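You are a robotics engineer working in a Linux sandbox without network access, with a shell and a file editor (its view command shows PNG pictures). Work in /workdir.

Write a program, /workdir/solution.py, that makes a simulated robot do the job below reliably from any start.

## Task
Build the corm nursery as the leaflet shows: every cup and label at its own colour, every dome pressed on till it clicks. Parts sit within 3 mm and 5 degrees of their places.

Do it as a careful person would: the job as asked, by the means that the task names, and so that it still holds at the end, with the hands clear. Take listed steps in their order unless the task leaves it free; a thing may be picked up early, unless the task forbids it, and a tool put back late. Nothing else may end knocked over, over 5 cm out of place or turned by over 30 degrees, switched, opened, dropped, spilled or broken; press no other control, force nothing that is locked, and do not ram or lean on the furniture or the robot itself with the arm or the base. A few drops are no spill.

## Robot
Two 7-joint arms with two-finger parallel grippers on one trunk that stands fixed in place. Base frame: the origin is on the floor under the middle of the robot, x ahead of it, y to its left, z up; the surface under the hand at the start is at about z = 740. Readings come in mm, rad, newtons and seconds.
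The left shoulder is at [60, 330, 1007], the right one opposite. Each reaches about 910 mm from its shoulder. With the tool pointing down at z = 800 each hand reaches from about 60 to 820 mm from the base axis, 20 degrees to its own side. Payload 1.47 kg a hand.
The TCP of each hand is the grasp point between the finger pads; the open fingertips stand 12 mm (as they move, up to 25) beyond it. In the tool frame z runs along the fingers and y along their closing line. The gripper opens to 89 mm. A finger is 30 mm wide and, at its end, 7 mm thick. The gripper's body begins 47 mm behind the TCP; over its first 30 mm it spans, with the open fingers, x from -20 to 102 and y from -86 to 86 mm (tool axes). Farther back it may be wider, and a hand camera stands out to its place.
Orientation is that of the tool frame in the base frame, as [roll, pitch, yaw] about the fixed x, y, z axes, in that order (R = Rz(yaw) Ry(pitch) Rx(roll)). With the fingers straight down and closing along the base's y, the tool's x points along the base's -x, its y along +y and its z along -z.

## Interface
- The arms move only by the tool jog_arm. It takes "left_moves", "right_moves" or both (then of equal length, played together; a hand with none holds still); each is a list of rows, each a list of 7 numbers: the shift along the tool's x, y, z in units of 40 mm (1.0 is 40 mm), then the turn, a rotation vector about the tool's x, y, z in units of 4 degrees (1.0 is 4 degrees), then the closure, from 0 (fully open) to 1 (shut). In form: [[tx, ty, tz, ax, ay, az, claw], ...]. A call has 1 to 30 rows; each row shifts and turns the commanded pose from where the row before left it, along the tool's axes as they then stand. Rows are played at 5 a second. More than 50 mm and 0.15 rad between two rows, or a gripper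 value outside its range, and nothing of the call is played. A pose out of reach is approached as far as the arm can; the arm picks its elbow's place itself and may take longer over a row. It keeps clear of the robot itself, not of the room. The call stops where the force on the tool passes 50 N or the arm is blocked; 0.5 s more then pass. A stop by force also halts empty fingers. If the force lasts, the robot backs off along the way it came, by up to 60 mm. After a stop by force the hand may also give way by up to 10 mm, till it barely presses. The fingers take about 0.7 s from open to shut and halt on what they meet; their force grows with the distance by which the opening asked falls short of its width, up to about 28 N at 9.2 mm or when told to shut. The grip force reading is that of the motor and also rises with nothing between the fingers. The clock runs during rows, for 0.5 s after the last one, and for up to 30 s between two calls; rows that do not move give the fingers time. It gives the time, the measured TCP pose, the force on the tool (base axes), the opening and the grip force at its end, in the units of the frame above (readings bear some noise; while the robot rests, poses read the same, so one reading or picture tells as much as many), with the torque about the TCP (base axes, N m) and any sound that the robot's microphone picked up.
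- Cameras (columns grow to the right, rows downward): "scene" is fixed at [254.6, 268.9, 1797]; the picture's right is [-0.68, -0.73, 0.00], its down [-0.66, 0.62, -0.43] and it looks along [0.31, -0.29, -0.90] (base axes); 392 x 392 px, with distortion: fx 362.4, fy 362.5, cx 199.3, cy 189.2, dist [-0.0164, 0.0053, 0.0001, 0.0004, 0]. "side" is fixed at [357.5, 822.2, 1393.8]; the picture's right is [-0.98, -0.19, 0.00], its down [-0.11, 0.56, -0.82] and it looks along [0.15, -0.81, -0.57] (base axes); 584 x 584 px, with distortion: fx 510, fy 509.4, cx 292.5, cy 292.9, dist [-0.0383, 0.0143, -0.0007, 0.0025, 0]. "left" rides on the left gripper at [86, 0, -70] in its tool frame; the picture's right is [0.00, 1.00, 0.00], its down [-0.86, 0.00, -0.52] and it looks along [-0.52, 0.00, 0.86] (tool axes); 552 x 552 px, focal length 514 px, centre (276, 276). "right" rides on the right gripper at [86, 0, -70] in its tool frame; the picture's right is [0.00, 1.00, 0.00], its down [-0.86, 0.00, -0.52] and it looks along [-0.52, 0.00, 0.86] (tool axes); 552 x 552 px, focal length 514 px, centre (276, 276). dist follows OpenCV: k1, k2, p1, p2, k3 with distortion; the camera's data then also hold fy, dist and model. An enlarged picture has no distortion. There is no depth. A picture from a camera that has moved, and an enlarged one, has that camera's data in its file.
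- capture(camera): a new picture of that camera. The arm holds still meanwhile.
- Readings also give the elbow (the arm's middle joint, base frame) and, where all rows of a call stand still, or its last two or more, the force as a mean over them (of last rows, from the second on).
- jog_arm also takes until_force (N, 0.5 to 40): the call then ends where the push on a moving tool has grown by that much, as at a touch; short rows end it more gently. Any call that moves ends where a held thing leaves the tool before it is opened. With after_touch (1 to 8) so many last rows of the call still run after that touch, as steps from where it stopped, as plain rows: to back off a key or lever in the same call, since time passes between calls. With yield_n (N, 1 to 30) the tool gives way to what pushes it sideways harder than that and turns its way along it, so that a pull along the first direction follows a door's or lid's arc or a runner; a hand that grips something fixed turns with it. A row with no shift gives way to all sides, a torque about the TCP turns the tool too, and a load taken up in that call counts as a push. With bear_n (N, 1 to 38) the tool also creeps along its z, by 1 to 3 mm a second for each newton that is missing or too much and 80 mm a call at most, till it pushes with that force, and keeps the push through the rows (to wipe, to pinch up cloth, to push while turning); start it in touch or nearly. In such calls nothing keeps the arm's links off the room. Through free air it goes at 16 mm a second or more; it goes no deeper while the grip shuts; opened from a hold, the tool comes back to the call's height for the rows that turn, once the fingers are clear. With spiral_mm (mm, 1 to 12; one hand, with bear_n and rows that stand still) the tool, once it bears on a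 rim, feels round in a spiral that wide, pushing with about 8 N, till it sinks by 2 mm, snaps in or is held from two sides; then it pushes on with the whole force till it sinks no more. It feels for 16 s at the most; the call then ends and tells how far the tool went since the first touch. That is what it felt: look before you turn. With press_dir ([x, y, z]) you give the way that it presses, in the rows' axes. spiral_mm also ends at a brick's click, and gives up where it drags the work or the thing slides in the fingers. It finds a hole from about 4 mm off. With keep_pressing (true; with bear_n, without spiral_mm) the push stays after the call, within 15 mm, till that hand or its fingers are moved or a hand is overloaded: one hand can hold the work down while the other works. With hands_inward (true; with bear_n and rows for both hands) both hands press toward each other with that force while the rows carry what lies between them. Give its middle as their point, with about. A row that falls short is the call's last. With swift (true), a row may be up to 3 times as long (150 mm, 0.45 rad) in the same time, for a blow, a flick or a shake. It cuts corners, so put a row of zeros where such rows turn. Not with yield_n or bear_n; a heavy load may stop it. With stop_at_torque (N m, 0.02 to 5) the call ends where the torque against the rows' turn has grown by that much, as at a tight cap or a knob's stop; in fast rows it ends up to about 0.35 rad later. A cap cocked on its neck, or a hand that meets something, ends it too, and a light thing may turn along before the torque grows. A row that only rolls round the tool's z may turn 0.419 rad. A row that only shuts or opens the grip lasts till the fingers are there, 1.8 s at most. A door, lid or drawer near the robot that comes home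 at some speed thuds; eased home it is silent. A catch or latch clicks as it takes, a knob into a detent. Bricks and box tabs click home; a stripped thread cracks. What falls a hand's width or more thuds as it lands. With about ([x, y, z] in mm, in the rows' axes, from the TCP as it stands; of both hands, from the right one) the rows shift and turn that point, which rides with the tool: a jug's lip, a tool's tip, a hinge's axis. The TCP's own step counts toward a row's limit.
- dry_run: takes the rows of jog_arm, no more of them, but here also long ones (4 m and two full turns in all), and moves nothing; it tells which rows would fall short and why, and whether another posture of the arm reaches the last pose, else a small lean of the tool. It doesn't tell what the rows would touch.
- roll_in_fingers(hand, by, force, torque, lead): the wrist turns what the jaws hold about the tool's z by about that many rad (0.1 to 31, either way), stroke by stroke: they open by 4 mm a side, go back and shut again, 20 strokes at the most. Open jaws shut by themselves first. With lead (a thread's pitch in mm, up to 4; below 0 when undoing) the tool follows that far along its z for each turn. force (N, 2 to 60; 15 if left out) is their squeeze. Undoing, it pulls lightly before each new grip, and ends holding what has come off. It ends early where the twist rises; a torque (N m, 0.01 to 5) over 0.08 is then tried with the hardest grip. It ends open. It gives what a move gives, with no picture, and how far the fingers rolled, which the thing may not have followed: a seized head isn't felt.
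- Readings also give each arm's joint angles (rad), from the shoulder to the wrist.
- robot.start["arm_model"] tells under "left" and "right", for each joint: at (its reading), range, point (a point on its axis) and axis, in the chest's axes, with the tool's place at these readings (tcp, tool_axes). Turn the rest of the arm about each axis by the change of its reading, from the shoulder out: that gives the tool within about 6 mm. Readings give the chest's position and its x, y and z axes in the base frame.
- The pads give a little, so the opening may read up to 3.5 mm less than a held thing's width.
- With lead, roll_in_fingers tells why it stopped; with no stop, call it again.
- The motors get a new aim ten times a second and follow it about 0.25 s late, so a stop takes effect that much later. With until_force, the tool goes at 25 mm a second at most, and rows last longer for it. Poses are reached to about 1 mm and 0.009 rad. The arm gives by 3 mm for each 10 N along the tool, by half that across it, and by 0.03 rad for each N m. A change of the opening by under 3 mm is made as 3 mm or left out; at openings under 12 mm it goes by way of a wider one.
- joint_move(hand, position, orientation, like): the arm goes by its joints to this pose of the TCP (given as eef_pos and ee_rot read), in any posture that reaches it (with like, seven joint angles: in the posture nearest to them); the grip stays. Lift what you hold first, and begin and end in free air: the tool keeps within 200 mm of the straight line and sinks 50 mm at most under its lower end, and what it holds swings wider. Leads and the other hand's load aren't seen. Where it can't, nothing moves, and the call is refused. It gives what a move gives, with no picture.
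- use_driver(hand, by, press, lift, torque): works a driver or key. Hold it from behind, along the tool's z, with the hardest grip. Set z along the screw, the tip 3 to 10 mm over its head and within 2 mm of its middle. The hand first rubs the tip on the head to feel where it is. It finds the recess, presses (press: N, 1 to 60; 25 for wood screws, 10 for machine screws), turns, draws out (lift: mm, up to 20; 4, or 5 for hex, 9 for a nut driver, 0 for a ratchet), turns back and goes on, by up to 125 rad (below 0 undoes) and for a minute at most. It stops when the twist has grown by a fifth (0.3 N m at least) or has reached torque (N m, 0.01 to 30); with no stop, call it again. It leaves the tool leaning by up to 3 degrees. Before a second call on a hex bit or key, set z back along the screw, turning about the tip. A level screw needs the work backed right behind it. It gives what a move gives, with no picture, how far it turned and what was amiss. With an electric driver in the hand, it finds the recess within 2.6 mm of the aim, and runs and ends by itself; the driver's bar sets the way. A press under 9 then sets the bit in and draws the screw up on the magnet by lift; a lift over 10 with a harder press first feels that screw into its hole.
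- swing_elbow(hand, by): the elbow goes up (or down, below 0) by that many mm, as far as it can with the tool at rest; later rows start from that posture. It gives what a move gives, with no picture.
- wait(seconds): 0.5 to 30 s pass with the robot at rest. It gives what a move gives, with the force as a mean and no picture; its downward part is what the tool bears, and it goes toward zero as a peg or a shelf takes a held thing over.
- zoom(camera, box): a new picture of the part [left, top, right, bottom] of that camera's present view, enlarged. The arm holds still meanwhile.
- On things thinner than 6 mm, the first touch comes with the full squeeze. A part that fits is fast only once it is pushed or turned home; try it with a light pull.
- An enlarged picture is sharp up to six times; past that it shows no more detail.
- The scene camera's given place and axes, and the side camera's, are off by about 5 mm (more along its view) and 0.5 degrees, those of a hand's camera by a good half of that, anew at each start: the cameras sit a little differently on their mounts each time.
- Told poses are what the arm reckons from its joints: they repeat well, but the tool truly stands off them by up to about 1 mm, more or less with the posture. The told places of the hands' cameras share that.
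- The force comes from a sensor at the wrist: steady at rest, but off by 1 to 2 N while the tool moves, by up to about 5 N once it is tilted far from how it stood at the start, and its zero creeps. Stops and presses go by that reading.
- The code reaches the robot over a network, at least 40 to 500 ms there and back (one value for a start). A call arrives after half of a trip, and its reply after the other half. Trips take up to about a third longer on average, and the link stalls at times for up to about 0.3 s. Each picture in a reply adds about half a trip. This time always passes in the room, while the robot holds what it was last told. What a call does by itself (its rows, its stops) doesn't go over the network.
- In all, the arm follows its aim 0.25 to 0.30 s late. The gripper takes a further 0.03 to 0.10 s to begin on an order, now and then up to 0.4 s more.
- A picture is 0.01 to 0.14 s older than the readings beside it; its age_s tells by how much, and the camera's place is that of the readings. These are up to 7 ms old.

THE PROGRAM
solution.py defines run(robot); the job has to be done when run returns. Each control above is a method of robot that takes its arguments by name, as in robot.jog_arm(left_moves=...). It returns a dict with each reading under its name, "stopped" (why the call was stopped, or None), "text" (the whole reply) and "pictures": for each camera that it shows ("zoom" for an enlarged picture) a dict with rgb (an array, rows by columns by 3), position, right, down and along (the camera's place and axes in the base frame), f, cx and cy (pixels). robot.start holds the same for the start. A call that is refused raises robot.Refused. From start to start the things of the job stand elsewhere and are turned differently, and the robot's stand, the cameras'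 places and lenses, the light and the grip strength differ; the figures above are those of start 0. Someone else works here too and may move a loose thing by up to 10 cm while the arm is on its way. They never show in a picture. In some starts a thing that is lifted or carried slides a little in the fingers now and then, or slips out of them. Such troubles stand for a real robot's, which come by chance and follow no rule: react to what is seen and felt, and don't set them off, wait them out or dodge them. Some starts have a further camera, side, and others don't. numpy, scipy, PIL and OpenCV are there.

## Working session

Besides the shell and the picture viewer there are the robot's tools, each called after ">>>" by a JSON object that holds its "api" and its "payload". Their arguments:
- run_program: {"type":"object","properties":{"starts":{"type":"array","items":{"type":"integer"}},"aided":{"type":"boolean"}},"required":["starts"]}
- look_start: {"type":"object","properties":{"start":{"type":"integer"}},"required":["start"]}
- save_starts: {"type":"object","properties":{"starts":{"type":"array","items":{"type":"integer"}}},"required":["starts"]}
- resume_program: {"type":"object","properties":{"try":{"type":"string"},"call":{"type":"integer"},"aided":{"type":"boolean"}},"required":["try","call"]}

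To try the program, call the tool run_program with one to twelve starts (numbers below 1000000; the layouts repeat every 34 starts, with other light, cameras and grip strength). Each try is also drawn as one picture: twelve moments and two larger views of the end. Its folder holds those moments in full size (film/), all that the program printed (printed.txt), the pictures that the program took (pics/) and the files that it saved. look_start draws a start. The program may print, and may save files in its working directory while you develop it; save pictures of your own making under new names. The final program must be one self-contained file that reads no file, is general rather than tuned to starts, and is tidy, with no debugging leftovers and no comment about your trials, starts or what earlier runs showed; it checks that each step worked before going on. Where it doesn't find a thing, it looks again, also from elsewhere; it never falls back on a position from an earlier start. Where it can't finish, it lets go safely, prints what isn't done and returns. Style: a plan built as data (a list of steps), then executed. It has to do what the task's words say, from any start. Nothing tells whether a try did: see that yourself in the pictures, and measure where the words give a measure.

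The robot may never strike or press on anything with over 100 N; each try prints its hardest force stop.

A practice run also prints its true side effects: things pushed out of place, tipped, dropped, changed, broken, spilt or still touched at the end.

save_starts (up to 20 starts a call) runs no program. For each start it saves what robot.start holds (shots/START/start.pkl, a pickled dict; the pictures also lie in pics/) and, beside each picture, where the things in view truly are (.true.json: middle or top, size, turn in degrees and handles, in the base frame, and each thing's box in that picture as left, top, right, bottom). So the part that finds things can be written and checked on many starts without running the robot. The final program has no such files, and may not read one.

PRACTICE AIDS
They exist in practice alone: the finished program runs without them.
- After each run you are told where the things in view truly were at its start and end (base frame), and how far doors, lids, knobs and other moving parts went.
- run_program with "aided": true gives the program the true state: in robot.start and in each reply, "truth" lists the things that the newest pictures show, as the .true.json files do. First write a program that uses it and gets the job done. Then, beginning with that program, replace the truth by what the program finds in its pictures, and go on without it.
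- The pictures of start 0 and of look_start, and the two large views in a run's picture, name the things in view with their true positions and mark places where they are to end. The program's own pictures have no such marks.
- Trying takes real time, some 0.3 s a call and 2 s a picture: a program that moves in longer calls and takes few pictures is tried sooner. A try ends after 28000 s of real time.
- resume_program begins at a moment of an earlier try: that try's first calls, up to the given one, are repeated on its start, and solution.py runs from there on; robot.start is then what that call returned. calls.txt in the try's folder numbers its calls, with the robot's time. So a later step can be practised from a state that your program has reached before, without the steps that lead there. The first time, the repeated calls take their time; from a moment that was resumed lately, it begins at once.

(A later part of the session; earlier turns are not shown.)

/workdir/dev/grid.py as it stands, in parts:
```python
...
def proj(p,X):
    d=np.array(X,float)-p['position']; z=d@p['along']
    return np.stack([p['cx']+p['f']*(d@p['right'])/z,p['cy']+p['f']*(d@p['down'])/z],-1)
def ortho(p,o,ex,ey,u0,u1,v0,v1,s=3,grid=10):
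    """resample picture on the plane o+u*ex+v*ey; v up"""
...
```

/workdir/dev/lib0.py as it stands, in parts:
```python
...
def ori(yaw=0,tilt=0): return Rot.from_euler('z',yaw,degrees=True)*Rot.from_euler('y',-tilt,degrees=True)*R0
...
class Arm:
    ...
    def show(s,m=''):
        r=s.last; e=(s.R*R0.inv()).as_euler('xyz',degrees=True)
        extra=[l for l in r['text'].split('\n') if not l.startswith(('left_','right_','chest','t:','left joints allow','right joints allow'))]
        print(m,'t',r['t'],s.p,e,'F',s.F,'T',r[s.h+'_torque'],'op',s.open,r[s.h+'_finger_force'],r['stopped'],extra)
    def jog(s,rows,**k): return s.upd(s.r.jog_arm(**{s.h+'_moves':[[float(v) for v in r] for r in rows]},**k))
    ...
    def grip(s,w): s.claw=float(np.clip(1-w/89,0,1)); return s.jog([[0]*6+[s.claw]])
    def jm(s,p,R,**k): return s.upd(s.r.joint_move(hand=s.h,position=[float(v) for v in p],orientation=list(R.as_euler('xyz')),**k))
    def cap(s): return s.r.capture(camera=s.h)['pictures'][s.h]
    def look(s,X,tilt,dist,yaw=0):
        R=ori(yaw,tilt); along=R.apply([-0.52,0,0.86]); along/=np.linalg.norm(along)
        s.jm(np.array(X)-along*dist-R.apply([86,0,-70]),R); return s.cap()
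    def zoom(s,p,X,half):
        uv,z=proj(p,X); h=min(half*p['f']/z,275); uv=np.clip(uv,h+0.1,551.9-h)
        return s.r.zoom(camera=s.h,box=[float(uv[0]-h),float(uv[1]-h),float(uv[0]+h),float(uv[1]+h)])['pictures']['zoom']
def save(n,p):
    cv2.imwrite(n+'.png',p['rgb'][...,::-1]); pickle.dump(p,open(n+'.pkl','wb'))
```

View /workdir/tmp/a.png

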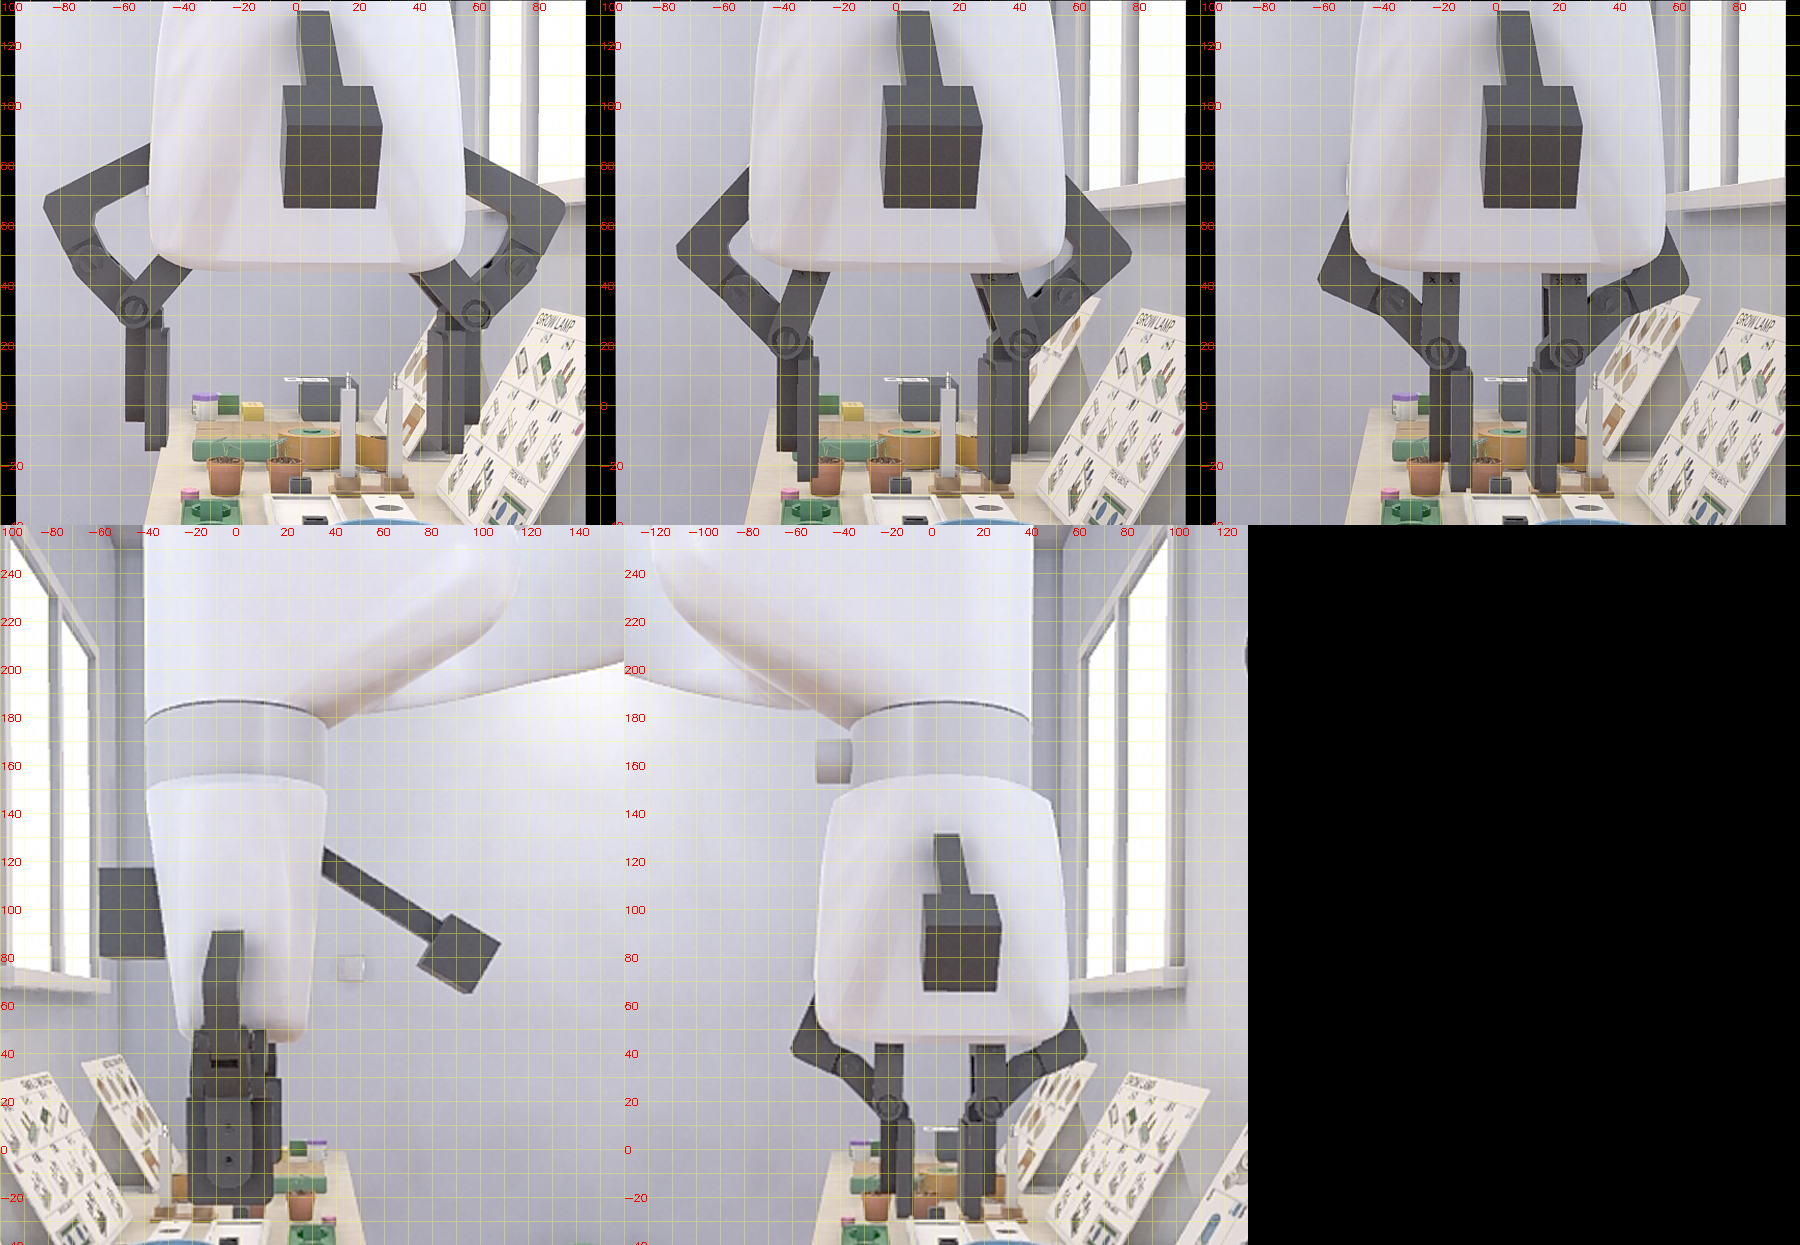

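```bash
cd /workdir; cat dev/lib0.py > solution.py; cat >> solution.py <<'E'
def run(robot):
    L=Arm(robot,'left'); Rr=Arm(robot,'right')
    n=[0]
    def sv(name,A,p):
        p['tcp']=A.p.copy(); p['R']=A.R.as_matrix(); save(name,p)
    for i,(tilt,yaw,dist) in enumerate([(0,0,300),(-31,0,300),(0,90,330),(-25,180,330),(0,-70,330)]):
        try:
            p=L.look([680,0,745],tilt,dist,yaw); L.show(); sv(f'deck{i}',L,p)
            for j,y in enumerate((-75,75)): sv(f'deck{i}_{j}',L,L.zoom(p,[722,y,745],80))
        except robot.Refused as e: print(i,e)
    for i,(tilt,yaw,dist) in enumerate([(0,0,300),(-31,0,300),(0,90,330),(0,180,300)]):
        try:
            p=L.look([550,0,745],tilt,dist,yaw); L.show(); sv(f'base{i}',L,p)
            for j,y in enumerate((-110,110)): sv(f'base{i}_{j}',L,L.zoom(p,[550,y,750],75))
        except robot.Refused as e: print(i,e)
    p=L.look([700,100,755],35,330,0); sv('sock_side',L,L.zoom(p,[700,100,755],40)); sv('handle_side',L,L.zoom(p,[722,15,755],40)); sv('peg_side',L,L.zoom(p,[603,122,750],30))
    p=L.look([528,312,776],35,300,30); sv('cup_side',L,L.zoom(p,[528,312,776],45))
    p=L.look([450,410,787],25,260,37); sv('label_front',L,L.zoom(p,[427,394,787],55))
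    p=L.look([450,410,787],-31,260,37); sv('label_top',L,L.zoom(p,[450,410,787],75))
    p=L.look([450,410,787],10,260,127); sv('label_side',L,L.zoom(p,[450,410,787],75))
    try:
        p=L.look([450,410,787],5,260,217); sv('label_back',L,L.zoom(p,[450,410,787],75))
    except robot.Refused as e: print(e)
    L.jm([400,350,1050],ori())
    p=Rr.look([502,-379,760],35,280,0); sv('leg_side',Rr,Rr.zoom(p,[502,-379,760],28))
    p=Rr.look([502,-379,760],-31,280,0); sv('leg_top',Rr,Rr.zoom(p,[502,-379,760],28))
    p=Rr.look([356,-111,767],25,280,90); sv('dome_side',Rr,Rr.zoom(p,[356,-111,767],40))
E
```

```text
(no output)
```

>>> {"api": "run_program", "payload": {"starts": [8]}}

```text
start 8: the program ran to its end; ended at 62 s after 57 calls; force stops 0; side effects: none; picture: runs/008_start8/film.png
truly, at the start (base frame, mm): nursery base middle [550.0, 0.0, 750.0], turned -90.0 degrees; deck leg middle [781.0, -272.0, 760.0], turned -143.0 degrees; deck leg middle [502.0, -379.0, 760.0], turned -155.0 degrees; deck leg middle [645.0, -291.0, 760.0], turned -162.0 degrees; deck leg middle [752.0, -370.0, 760.0], turned -45.0 degrees; cup deck middle [722.0, 0.0, 754.0], turned -90.0 degrees; white corm cup middle [351.0, 107.0, 776.0], turned -98.0 degrees; white corm cup middle [528.0, 312.0, 776.0], turned 146.0 degrees; white corm cup middle [692.0, 184.0, 776.0], turned 174.0 degrees; white name label middle [427.0, 394.0, 787.0], turned -53.0 degrees; purple corm cup middle [395.0, 230.0, 776.0], turned -104.0 degrees; purple corm cup middle [593.0, 215.0, 776.0], turned 142.0 degrees; purple corm cup middle [703.0, 321.0, 776.0], turned -86.0 degrees; purple name label middle [475.0, 430.0, 787.0], turned -53.0 degrees; clear dome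 middle [356.0, -111.0, 767.0], turned -178.0 degrees; clear dome middle [646.0, -209.0, 767.0], turned 106.0 degrees
truly, at the end (base frame, mm): nursery base middle [550.0, 0.0, 750.0], turned -90.0 degrees; deck leg middle [781.0, -272.0, 760.0], turned -143.0 degrees; deck leg middle [502.0, -379.0, 760.0], turned -155.0 degrees; deck leg middle [645.0, -291.0, 760.0], turned -162.0 degrees; deck leg middle [752.0, -370.0, 760.0], turned -45.0 degrees; cup deck middle [722.0, 0.0, 754.0], turned -90.0 degrees; white corm cup middle [351.0, 107.0, 776.0], turned -98.0 degrees; white corm cup middle [528.0, 312.0, 776.0], turned 146.0 degrees; white corm cup middle [692.0, 184.0, 776.0], turned 174.0 degrees; white name label middle [427.0, 394.0, 787.0], turned -53.0 degrees; purple corm cup middle [395.0, 230.0, 776.0], turned -104.0 degrees; purple corm cup middle [593.0, 215.0, 776.0], turned 142.0 degrees; purple corm cup middle [703.0, 321.0, 776.0], turned -86.0 degrees; purple name label middle [475.0, 430.0, 787.0], turned -53.0 degrees; clear dome middle [356.0, -111.0, 767.0], turned -178.0 degrees; clear dome middle [646.0, -209.0, 767.0], turned 106.0 degrees
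 t 2.0 [610.4  -0.5 931.3] [ 0.09 -0.23 -0.32] F [-0.1 -0.2 -0.4] T [0.03, -0.03, -0.01] op 89.0 0.1 None []
1 it found no way there; nothing moved
2 it found no way there; nothing moved
 t 8.0 [666.6   0.2 973.8] [   0.09   25.1  -179.94] F [ 0.8  0.2 -0.4] T [-0.01, 0.06, -0.02] op 89.0 0.1 None []
 t 11.9 [651.   79.7 957.9] [ -0.03  -0.23 -69.93] F [ 0.1 -0.1  0. ] T [0.02, 0.01, 0.0] op 89.0 0.1 None []
 t 18.9 [480.7   0.1 931.5] [-0.09  0.11 -0.21] F [-0.1  0.2 -0.2] T [-0.04, -0.03, 0.01] op 89.0 0.2 None []
1 it found no way there; nothing moved
 t 22.9 [549.9 -84.9 957.4] [ 0.09  0.   89.99] F [0.  0.  0.2] T [0.0, -0.01, -0.01] op 89.0 0.0 None []
 t 26.4 [619.5   0.3 931.5] [   0.02    0.11 -179.71] F [-0.1  0.1  0.1] T [-0.02, -0.03, 0.0] op 89.0 0.0 None []
```

```bash
cd /workdir; cat > dev/edge0.py <<'E'
import numpy as np, cv2, pickle
from scipy.spatial.transform import Rotation as Rot
from scipy.optimize import least_squares
from grid import *
def fix(p,c):
    """apply camera-frame correction c=(t[3] mm, w[3] deg)"""
    M=np.array([p['right'],p['down'],p['along']]).T
    q=dict(p); q['position']=p['position']+M@c[:3]; M=M@Rot.from_rotvec(np.radians(c[3:6])).as_matrix()
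    q['right'],q['down'],q['along']=M.T; return q
def circ(c,r,n=48):
    a=np.arange(n)*2*np.pi/n
    return np.array(c)+r*np.stack([np.cos(a),np.sin(a),0*a],1), np.stack([-np.sin(a),np.cos(a),0*a],1)
def seg(a,b,n=10):
    a=np.array(a,float);b=np.array(b,float); t=(np.arange(n)+.5)/n
    return a+t[:,None]*(b-a), np.tile((b-a)/np.linalg.norm(b-a),(n,1))
def cat(L): return np.vstack([l[0] for l in L]),np.vstack([l[1] for l in L])
def match(p,P,T,rng):
    uv=proj(p,P); t=proj(p,P+0.1*T)-uv; n=np.stack([-t[:,1],t[:,0]],1); n/=np.linalg.norm(n,axis=1)[:,None]
    z=(P-p['position'])@p['along']; r=rng*p['f']/np.median(z)
    s=np.arange(-r-1,r+1.01,0.25)
    q=(uv[:,None]+s[None,:,None]*n[:,None]-0.5).astype(np.float32)
    im=cv2.GaussianBlur(p['rgb'].astype(np.float32),(0,0),0.8)
    v=cv2.remap(im,q[...,0],q[...,1],cv2.INTER_CUBIC)
    g=np.linalg.norm(v[:,4:]-v[:,:-4],axis=2); ss=s[2:-2]
    k=np.argmax(g*np.exp(-0.5*(ss/r)**2),1); gm=g[np.arange(len(k)),k]
    ok=(gm>5)&(uv.min(1)>r+2)&(uv.max(1)<550-r)
    return uv+ss[k][:,None]*n,n,ok,z/p['f']
def fit(model,x0,pics,rngs,prior=None):
    x=np.array(x0,float)
    for rng in rngs:
        M=[match(*model(x,i,p),rng) for i,p in enumerate(pics)]
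        def res(x):
            out=[]
            for i,p in enumerate(pics):
                q,P,T=model(x,i,p); m,n,ok,sc=M[i]
                out.append((((proj(q,P)-m)*n).sum(1)*sc)[ok])
            if prior is not None: out.append((x-x0)*prior)
            return np.concatenate(out)
        r=least_squares(res,x,loss='cauchy',f_scale=rng/6,x_scale='jac'); x=r.x
    print('median resid',np.median(np.abs(r.fun)),len(r.fun))
    return x
E
cat > dev/m1.py <<'E'
import sys; sys.path.insert(0,'dev')
from edge0 import *
np.set_printoptions(precision=2,suppress=True,linewidth=200)
d='runs/008_start8/'
L=lambda n: pickle.load(open(d+n+'.pkl','rb'))
pics=[L(f'deck{i}_{j}') for i in (0,3,4) for j in (0,1)]
def model(x,i,p):
    c=x[:6]; X,Y,Z,yaw,x0,dx,dy,ro,hx,hy,hr=x[6:]
    P,T=cat([circ([x0+k*dx,s*dy,0],ro) for k in range(3) for s in(-1,1)]+[circ([a*hx,b*hy,0],hr,24) for a in(-1,1) for b in(-1,1)])
    R=Rot.from_euler('z',yaw,degrees=True)
    return fix(p,c),R.apply(P)+[X,Y,Z],R.apply(T)
x0=np.array([0]*6+[722,0,744,-90,-49,68,35,28,120,53,4.5],float)
pr=np.zeros(len(x0)); pr[:3]=0.05; pr[3:6]=0.5
x=fit(model,x0,pics,[4,3,2,1,0.6],pr); print(x[:6],x[6:])
np.save('tmp/cal8.npy',x[:6])
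im=[ortho(fix(p,x[:6]),[x[6],x[7],x[8]],[0,-1,0],[1,0,0],-140,0,-72,72,5) for p in (pics[1],pics[3])]
cv2.imwrite('tmp/a.png',np.hstack(im))
E
python3 dev/m1.py
```

```text
median resid 0.06834148714714826 1222
[ 2.6   0.79  2.82 -0.33 -0.21  0.64] [721.95  -0.24 745.81 -90.83 -49.31  69.13  35.56  28.1  119.4   53.29   4.37]
```

View /workdir/tmp/a.png

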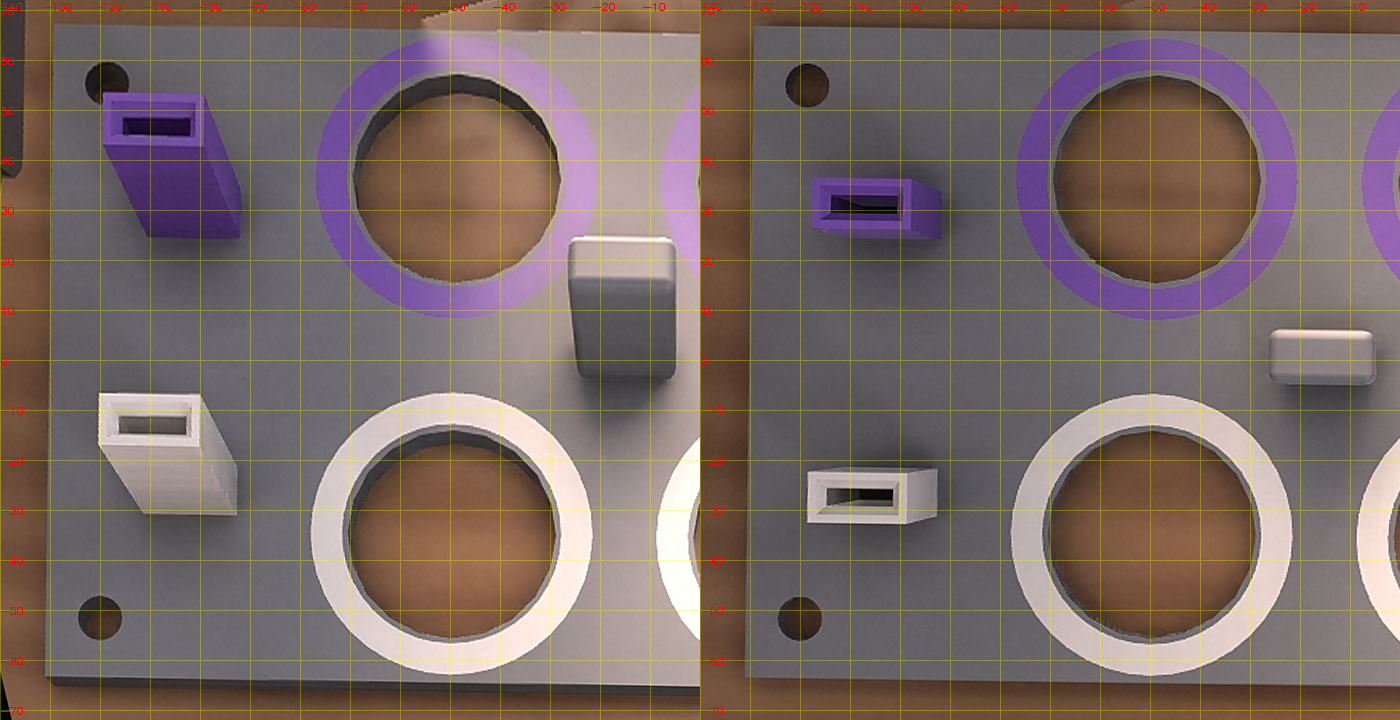

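```bash
cd /workdir; cat > dev/m1.py <<'E'
import sys; sys.path.insert(0,'dev')
from edge0 import *
np.set_printoptions(precision=2,suppress=True,linewidth=200)
d='runs/008_start8/'
L=lambda n: pickle.load(open(d+n+'.pkl','rb'))
pics=[L(f'deck{i}_{j}') for i in (0,3,4) for j in (0,1)]
def model(x,i,p):
    c=x[:6]; X,Y,Z,yaw,x0,dx,dy,ro,hx,hy,hr=x[6:]
    P,T=cat([circ([x0+k*dx,s*dy,0],ro) for k in range(3) for s in(-1,1)]+[circ([a*hx,b*hy,0],hr,24) for a in(-1,1) for b in(-1,1)]+[seg([a*132,-60,0],[a*132,60,0],30) for a in (-1,1)])
    R=Rot.from_euler('z',yaw,degrees=True)
    return fix(p,c),R.apply(P)+[X,Y,Z],R.apply(T)
x0=np.array([2.6,.8,2.8,-.3,-.2,0]+[722,0,744,-90,-50,70,36,28.4,121,54,4.5],float)
pr=np.zeros(len(x0)); pr[:3]=0.05; pr[3:6]=0.5; pr[9]=1000
x=fit(model,x0,pics,[4,3,2,1,0.6],pr); print(x[:6],x[6:])
c=x[:6]; np.save('tmp/cal8.npy',c)
g=lambda im:(255*(im/255.)**0.7).astype(np.uint8)
o=[x[6],x[7],740]
ims=[]
ims.append(ortho(fix(L('deck3_1'),c),[x[6],x[7],764],[0,-1,0],[1,0,0],-140,-70,-35,35,8,5))
ims.append(ortho(fix(L('deck0_1'),c),[x[6],x[7],764],[0,-1,0],[1,0,0],-140,-70,-35,35,8,5))
ims.append(ortho(fix(L('deck3_1'),c),[x[6],x[7],744],[0,-1,0],[1,0,0],-85,-15,-70,0,8,5))
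ims.append(ortho(fix(L('handle_side'),c),[x[6]-5,x[7],740],[0,-1,0],[0,0,1],-50,20,-15,55,8,5))
ims.append(ortho(fix(L('base3_1'),c),[550,0,758],[0,-1,0],[1,0,0],-150,-80,10,80,8,5))
ims.append(ortho(fix(L('peg_side'),c),[604,121,740],[0,-1,0],[0,0,1],-35,35,-15,55,8,5))
cv2.imwrite('tmp/a.png',np.vstack([np.hstack([g(i) for i in ims[:3]]),np.hstack([g(i) for i in ims[3:]])]))
E
python3 dev/m1.py
```

```text
median resid 0.06911685087012251 1401
[ 0.69  0.19 -0.27 -0.38  0.15 -0.11] [722.64   0.16 744.86 -90.   -49.99  70.03  36.    28.46 120.95  53.98   4.42]
```

View /workdir/tmp/a.png

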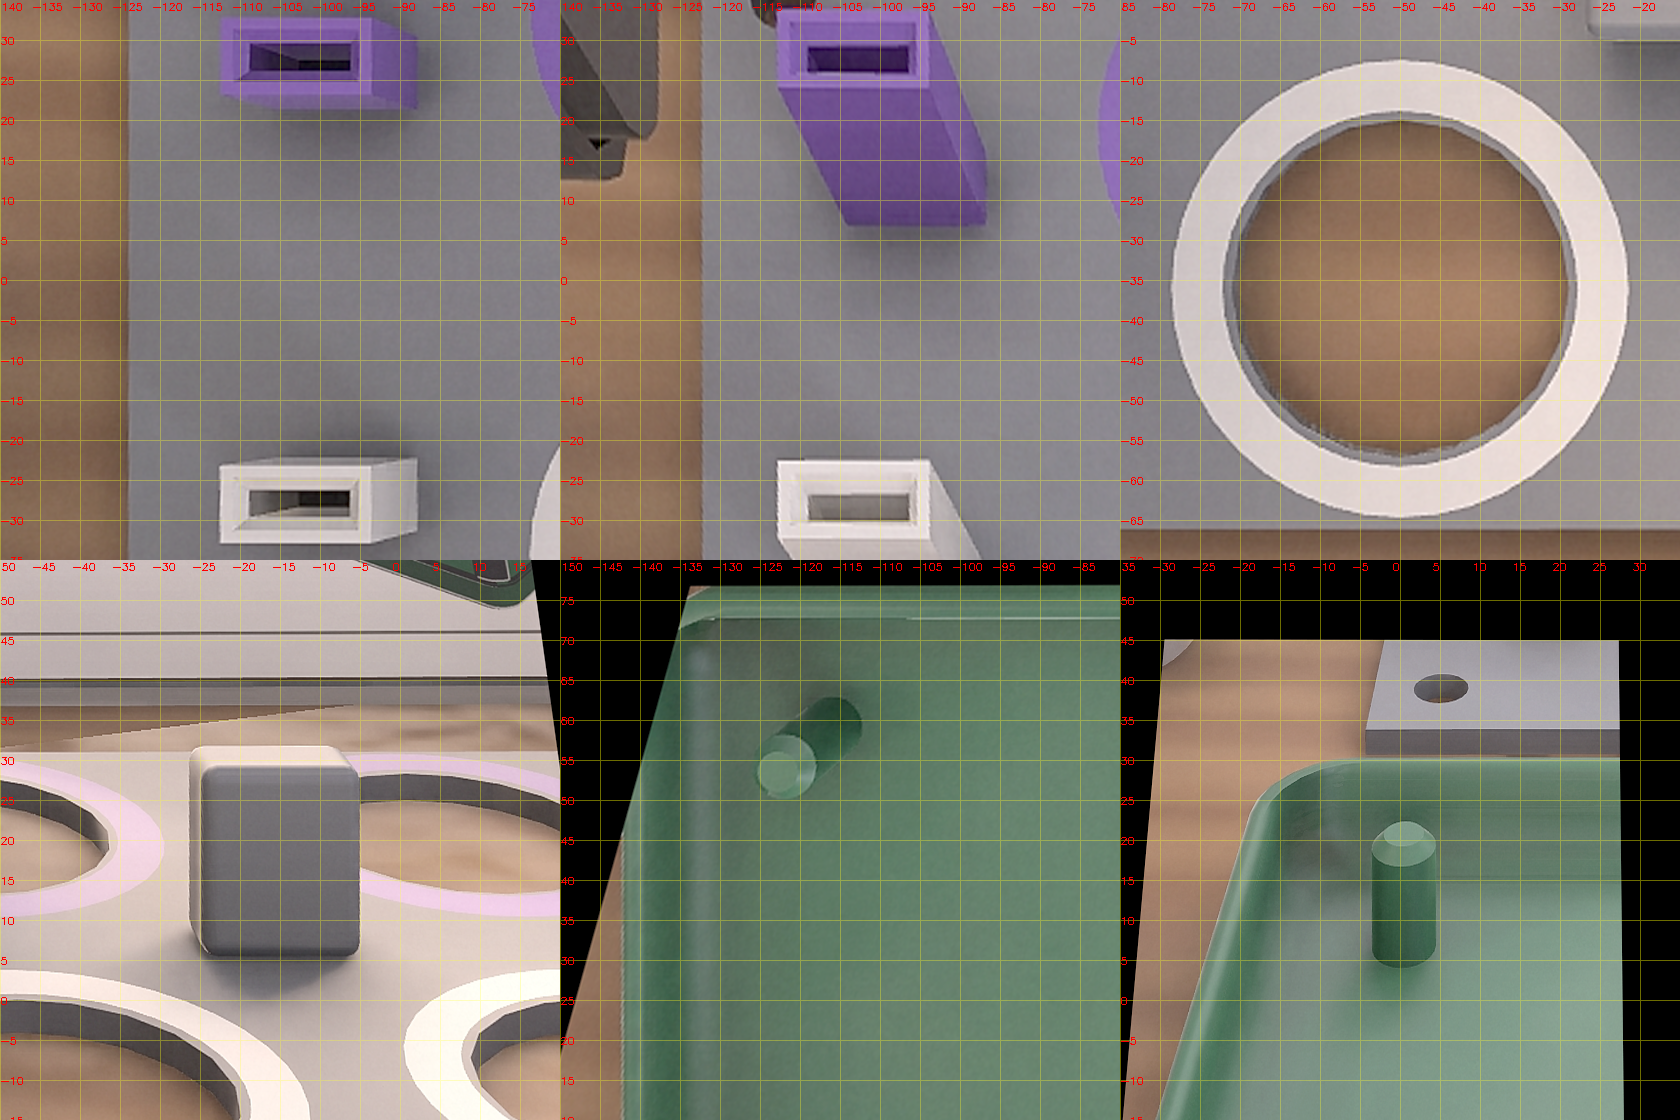

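```bash
cd /workdir; cat > dev/m2.py <<'E'
import sys; sys.path.insert(0,'dev')
from edge0 import *
np.set_printoptions(precision=2,suppress=True,linewidth=200)
d='runs/008_start8/'
L=lambda n: pickle.load(open(d+n+'.pkl','rb'))
c=np.load('tmp/cal8.npy')
g=lambda im:(255*(im/255.)**0.7).astype(np.uint8)
def side(n,X,cal,u=35,v0=-10,v1=60,s=8):
    p=fix(L(n),cal); d=np.array([X[0],X[1],0])-p['position']; d[2]=0; d/=np.linalg.norm(d)
    return ortho(p,[X[0],X[1],740],[d[1],-d[0],0],[0,0,1],-u,u,v0,v1,s,5)
z=np.zeros(6)
a=np.radians(-53); ex=[np.cos(a),np.sin(a),0]; ey=[-np.sin(a),np.cos(a),0]
ims=[side('cup_side',[528,312],c),side('leg_side',[502,-379],z,25,-4,46,11.2)[:560,:560],side('dome_side',[356,-111],z),
 ortho(fix(L('label_front'),c),[427,394,740],ex,[0,0,1],-50,50,-5,95,5.6,5)[:560,:560],
 ortho(fix(L('label_side'),c),[427,394,740],ey,[0,0,1],-40,100,-25,115,4,10),
 cv2.resize(L('label_back')['rgb'][::-1,::-1,::-1],(560,560))]
cv2.imwrite('tmp/a.png',np.vstack([np.hstack([g(i) for i in ims[:3]]),np.hstack([g(i) for i in ims[3:]])]))
pics=[L(f'base{i}_{j}') for i in (0,3) for j in (0,1)]+[L('base2')]
def model(x,i,p):
    X,Y,yaw,zt,rt,zf,zr,ax,ay=x
    P,T=cat([circ([a*121,b*54,zt],rt,24) for a in(-1,1) for b in(-1,1)])
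    R=Rot.from_euler('z',yaw,degrees=True)
    return fix(p,c),R.apply(P)+[X,Y,0],R.apply(T)
x0=np.array([550,0,-90,760,2.3,745,754,142,75.]); print(fit(model,x0,pics,[2,1,.6],np.full(9,0.01)))
E
python3 dev/m2.py
```

```text
median resid 0.09064460238874679 292
[550.83   0.33 -90.   759.26   3.95 745.   754.   142.    75.  ]
```

View /workdir/tmp/a.png

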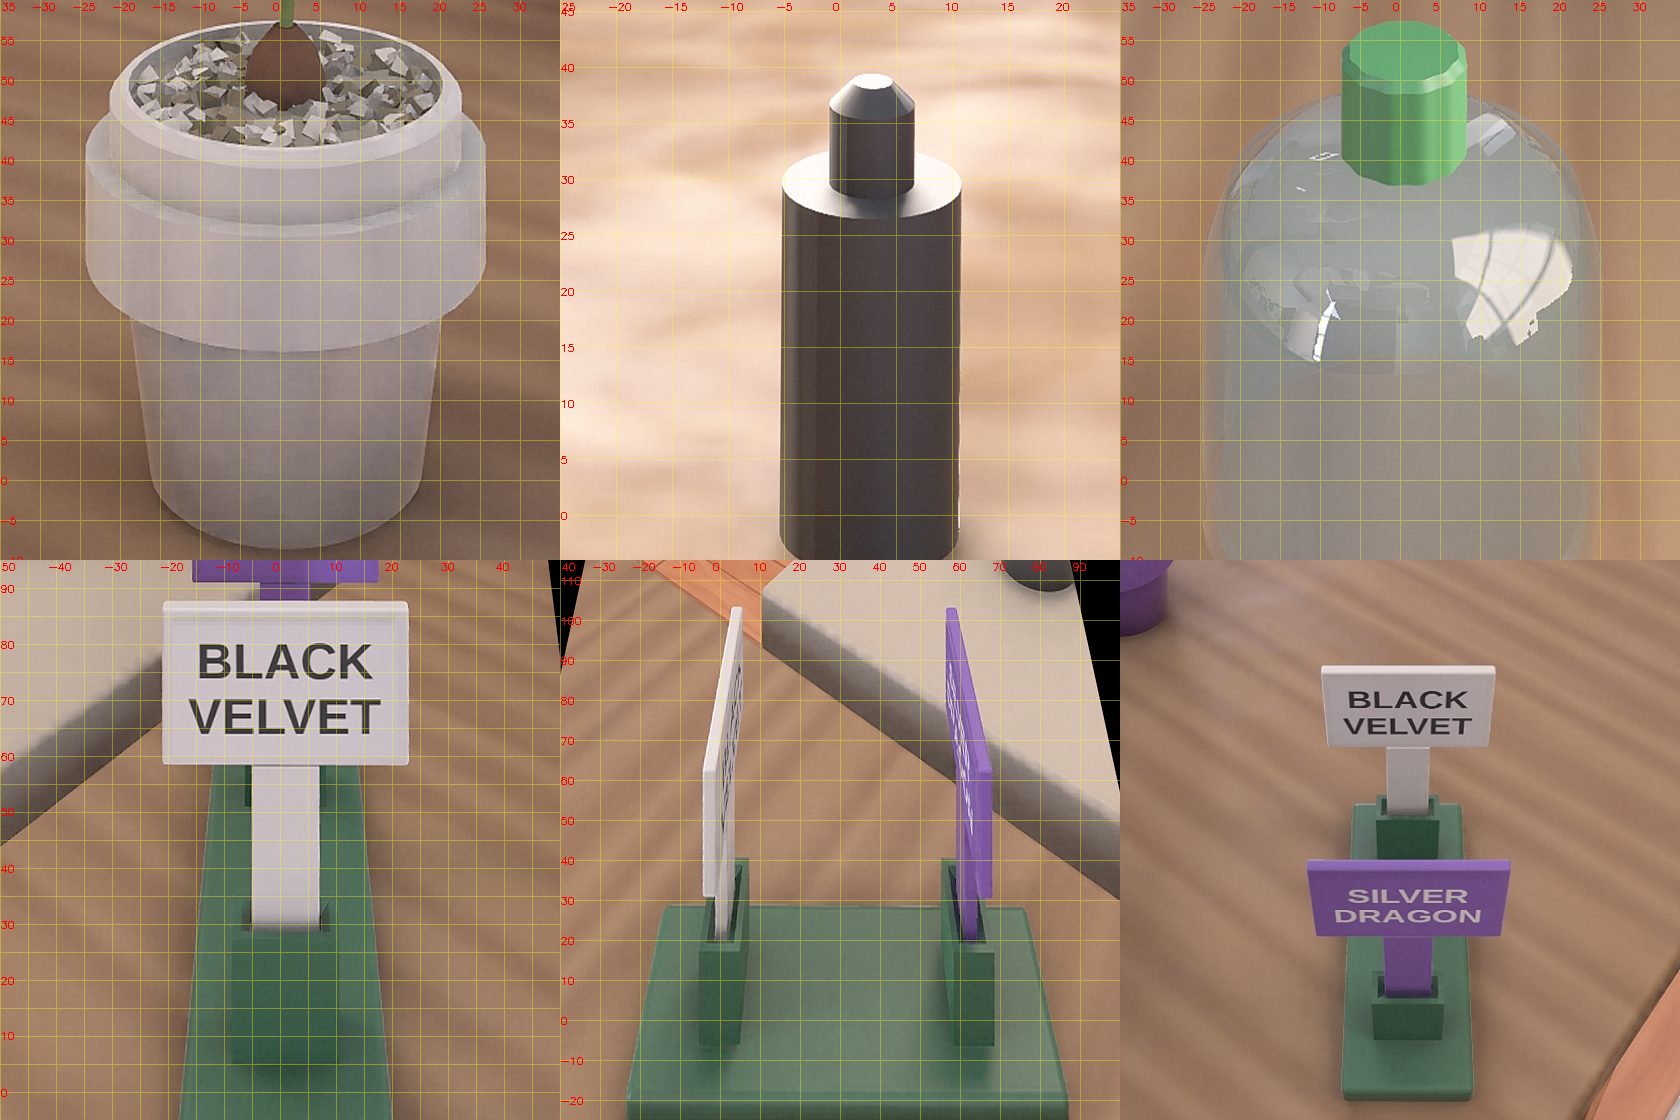

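```bash
cd /workdir; cat >> dev/lib0.py <<'E'
class CArm(Arm):
    """tracks the commanded pose"""
    def __init__(s,robot,h):
        super().__init__(robot,h); s.c=s.p.copy(); s.Rc=s.R
        s.claw=float(np.clip(1-s.open/89,0,1))
    def sync(s): s.c=s.p.copy(); s.Rc=s.R
    def jm(s,p,R,**k):
        r=super().jm(p,R,**k); s.sync(); return r
    def go(s,p,R=None,step=35,hold=0,**k):
        R=s.Rc if R is None else R; p=np.array(p,float)
        d=p-s.c; w=(s.Rc.inv()*R).as_rotvec()
        n=max(1,int(np.ceil(max(np.linalg.norm(d)/step,np.degrees(np.linalg.norm(w))/7))))
        rows=[list((s.Rc*Rot.from_rotvec(w*i/n)).inv().apply(d/n)/40)+list(np.degrees(w)/n/4)+[s.claw] for i in range(n)]
        r=s.jog(rows+[[0]*6+[s.claw]]*hold,**k); s.c=p; s.Rc=R
        if r['stopped'] or 'bear_n' in k: s.c=s.p.copy()
        return r
    def by(s,d,**k): return s.go(s.c+np.array(d,float),**k)
E
cat dev/lib0.py > solution.py; cat >> solution.py <<'E'
def run(robot):
    L=CArm(robot,'left'); A=CArm(robot,'right')
    A.jm([550,-250,1000],ori(0,-15))
    r=robot.capture(camera='right'); print([(t['name'],t['centre'],'box' in t) for t in r['truth']] if isinstance(r['truth'],list) else r['truth'])
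    legs=[(502,-379,0),(645,-291,0),(752,-370,0),(781,-272,10)]
    pegs=[(496,121),(604,121),(496,-121),(604,-121)]
    offs=[(0,0),(1.5,0),(2.5,0),(0,0)]
    for i,((x,y,t),(px,py),o) in enumerate(zip(legs,pegs,offs)):
        R=ori(0,0) if t==0 else ori(180,-t)
        off=-R.apply([0,0,1])*22+[0,0,17]
        A.jm(np.array([x,y,850])+off,R); A.grip(34)
        A.go(np.array([x,y,740])+off); A.show('at leg'); A.grip(0); A.show('grip')
        A.by([0,0,110]); A.show('lifted')
        A.go(np.array([px,py,850])+off); A.go(np.array([px+o[0],py+o[1],790])+off); A.show('hover')
        if i in(0,3): save(f'leg{i}',A.cap())
        A.by([0,0,-27]); A.by([0,0,-25],step=2,until_force=4); A.show('touch'); print((A.p-off))
        A.by([0,0,0],hold=6,bear_n=10,press_dir=list(R.inv().apply([0,0,-1]))); A.show('bear10'); print((A.p-off))
        A.by([0,0,0],hold=6,bear_n=20,press_dir=list(R.inv().apply([0,0,-1]))); A.show('bear20'); print((A.p-off))
        if (A.p-off)[2]>750:
            A.by([0,0,0],hold=2,bear_n=12,spiral_mm=4); A.show('spiral'); print((A.p-off))
        A.grip(28); A.by([0,0,110]); A.show('up')
    save('legs',A.cap())
E
```

```text
(no output)
```

>>> {"api": "run_program", "payload": {"starts": [8], "aided": true}}

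```text
start 8: the program ran to its end; ended at 119 s after 58 calls; force stops 0; side effects: none; picture: runs/009_start8/film.png
truly, at the start (base frame, mm): nursery base middle [550.0, 0.0, 750.0], turned -90.0 degrees; deck leg middle [781.0, -272.0, 760.0], turned -143.0 degrees; deck leg middle [502.0, -379.0, 760.0], turned -155.0 degrees; deck leg middle [645.0, -291.0, 760.0], turned -162.0 degrees; deck leg middle [752.0, -370.0, 760.0], turned -45.0 degrees; cup deck middle [722.0, 0.0, 754.0], turned -90.0 degrees; white corm cup middle [351.0, 107.0, 776.0], turned -98.0 degrees; white corm cup middle [528.0, 312.0, 776.0], turned 146.0 degrees; white corm cup middle [692.0, 184.0, 776.0], turned 174.0 degrees; white name label middle [427.0, 394.0, 787.0], turned -53.0 degrees; purple corm cup middle [395.0, 230.0, 776.0], turned -104.0 degrees; purple corm cup middle [593.0, 215.0, 776.0], turned 142.0 degrees; purple corm cup middle [703.0, 321.0, 776.0], turned -86.0 degrees; purple name label middle [475.0, 430.0, 787.0], turned -53.0 degrees; clear dome middle [356.0, -111.0, 767.0], turned -178.0 degrees; clear dome middle [646.0, -209.0, 767.0], turned 106.0 degrees
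truly, at the end (base frame, mm): nursery base middle [551.0, -3.0, 750.0], turned -90.0 degrees; deck leg middle [605.0, -125.0, 766.0], turned -144.0 degrees; deck leg middle [499.0, 9.0, 766.0], turned -155.0 degrees; deck leg middle [597.0, -32.0, 754.0], turned -91.0 degrees; deck leg middle [496.0, -124.0, 766.0], turned -46.0 degrees; cup deck middle [722.0, 0.0, 754.0], turned -90.0 degrees; white corm cup middle [351.0, 107.0, 776.0], turned -98.0 degrees; white corm cup middle [528.0, 312.0, 776.0], turned 146.0 degrees; white corm cup middle [692.0, 184.0, 776.0], turned 174.0 degrees; white name label middle [427.0, 394.0, 787.0], turned -53.0 degrees; purple corm cup middle [395.0, 230.0, 776.0], turned -104.0 degrees; purple corm cup middle [593.0, 215.0, 776.0], turned 142.0 degrees; purple corm cup middle [703.0, 321.0, 776.0], turned -86.0 degrees; purple name label middle [475.0, 430.0, 787.0], turned -53.0 degrees; clear dome middle [356.0, -111.0, 767.0], turned -178.0 degrees; clear dome middle [646.0, -209.0, 767.0], turned 106.0 degrees
06, -0.01] op 16.0 28.0 None []
lifted t 78.2 [ 752.2 -369.6  888.5] [-0.09  0.11  0.02] F [ 0.2  0.2 -0.3] T [-0.01, 0.04, -0.01] op 16.0 27.7 None []
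hover t 82.5 [ 498.8 -121.1  827.3] [-0.09  0.11  0.02] F [ 0.4  0.4 -0.1] T [-0.04, 0.07, 0.01] op 16.0 27.3 None []
touch t 85.3 [ 498.4 -121.   796.1] [-0.09  0.11  0.02] F [-0.3 -0.3  0. ] T [-0.01, 0.03, 0.0] op 16.0 27.8 stopped in row 5 (right hand): the force on the tool changed by as much as was asked; the commanded pose now lies on the row's line, as far along as the tool got ["stopped in row 5 (right hand): the force on the tool changed by as much as was asked; the commanded pose now lies on the row's line, as far along as the tool got"]
[ 498.4 -121.   757.1]
bear10 t 87.5 [ 498.7 -120.9  789.6] [-0.09  0.11  0.02] F [-0.4 -0.4  0.3] T [0.02, 0.0, -0.01] op 16.0 27.5 None []
[ 498.7 -120.9  750.6]
bear20 t 89.7 [ 498.6 -120.9  784.6] [ 0.02 -0.29 -0.03] F [-7.2 -1.7 20.4] T [0.0, 0.18, 0.0] op 16.0 28.2 None []
[ 498.6 -120.9  745.6]
up t 92.9 [ 498.4 -120.9  883.9] [-0.09 -0.29 -0.03] F [ 0.3 -0.1 -0.1] T [0.04, 0.06, -0.01] op 27.5 0.2 None []
at leg t 100.0 [ 777.8 -273.5  778.2] [  0.03  10.03 179.89] F [ 0.5  0.4 -0.1] T [-0.05, 0.09, -0.01] op 33.6 0.0 None []
grip t 101.2 [ 777.2 -273.3  777.4] [  0.09  10.03 179.89] F [0.3 0.4 0.1] T [-0.05, 0.06, -0.01] op 15.7 27.0 None []
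lifted t 103.0 [ 777.2 -272.6  887.9] [  0.09  10.03 179.89] F [0.3 0.2 0.1] T [-0.01, 0.06, -0.02] op 15.7 27.9 None []
hover t 107.1 [ 600.6 -122.2  827.1] [   0.09   10.03 -180.  ] F [ 0.1  0.4 -0.2] T [-0.03, 0.02, -0.01] op 15.7 27.8 None []
touch t 110.2 [ 600.7 -122.5  795.9] [  0.03  10.03 179.89] F [-0.2  0.9  0.2] T [0.02, 0.01, -0.01] op 15.7 27.1 stopped in row 5 (right hand): the force on the tool changed by as much as was asked; the commanded pose now lies on the row's line, as far along as the tool got ["stopped in row 5 (right hand): the force on the tool changed by as much as was asked; the commanded pose now lies on the row's line, as far along as the tool got"]
[ 604.52 -122.5   757.23]
bear10 t 112.4 [ 600.8 -122.4  783.3] [  0.09  10.08 179.89] F [-4.   0.3 10.9] T [-0.04, 0.2, -0.01] op 15.7 28.2 None []
[ 604.62 -122.4   744.63]
bear20 t 114.6 [ 600.8 -122.4  783.2] [   0.09   10.6  -180.  ] F [-5.8  0.  20.4] T [-0.04, 0.23, 0.0] op 15.7 28.2 None []
[ 604.62 -122.4   744.53]
up t 119.0 [ 599.7 -121.5  879.9] [ -0.09   9.91 179.89] F [ 0.4  0.2 -0.2] T [-0.01, 0.06, -0.01] op 27.5 0.1 None []
```

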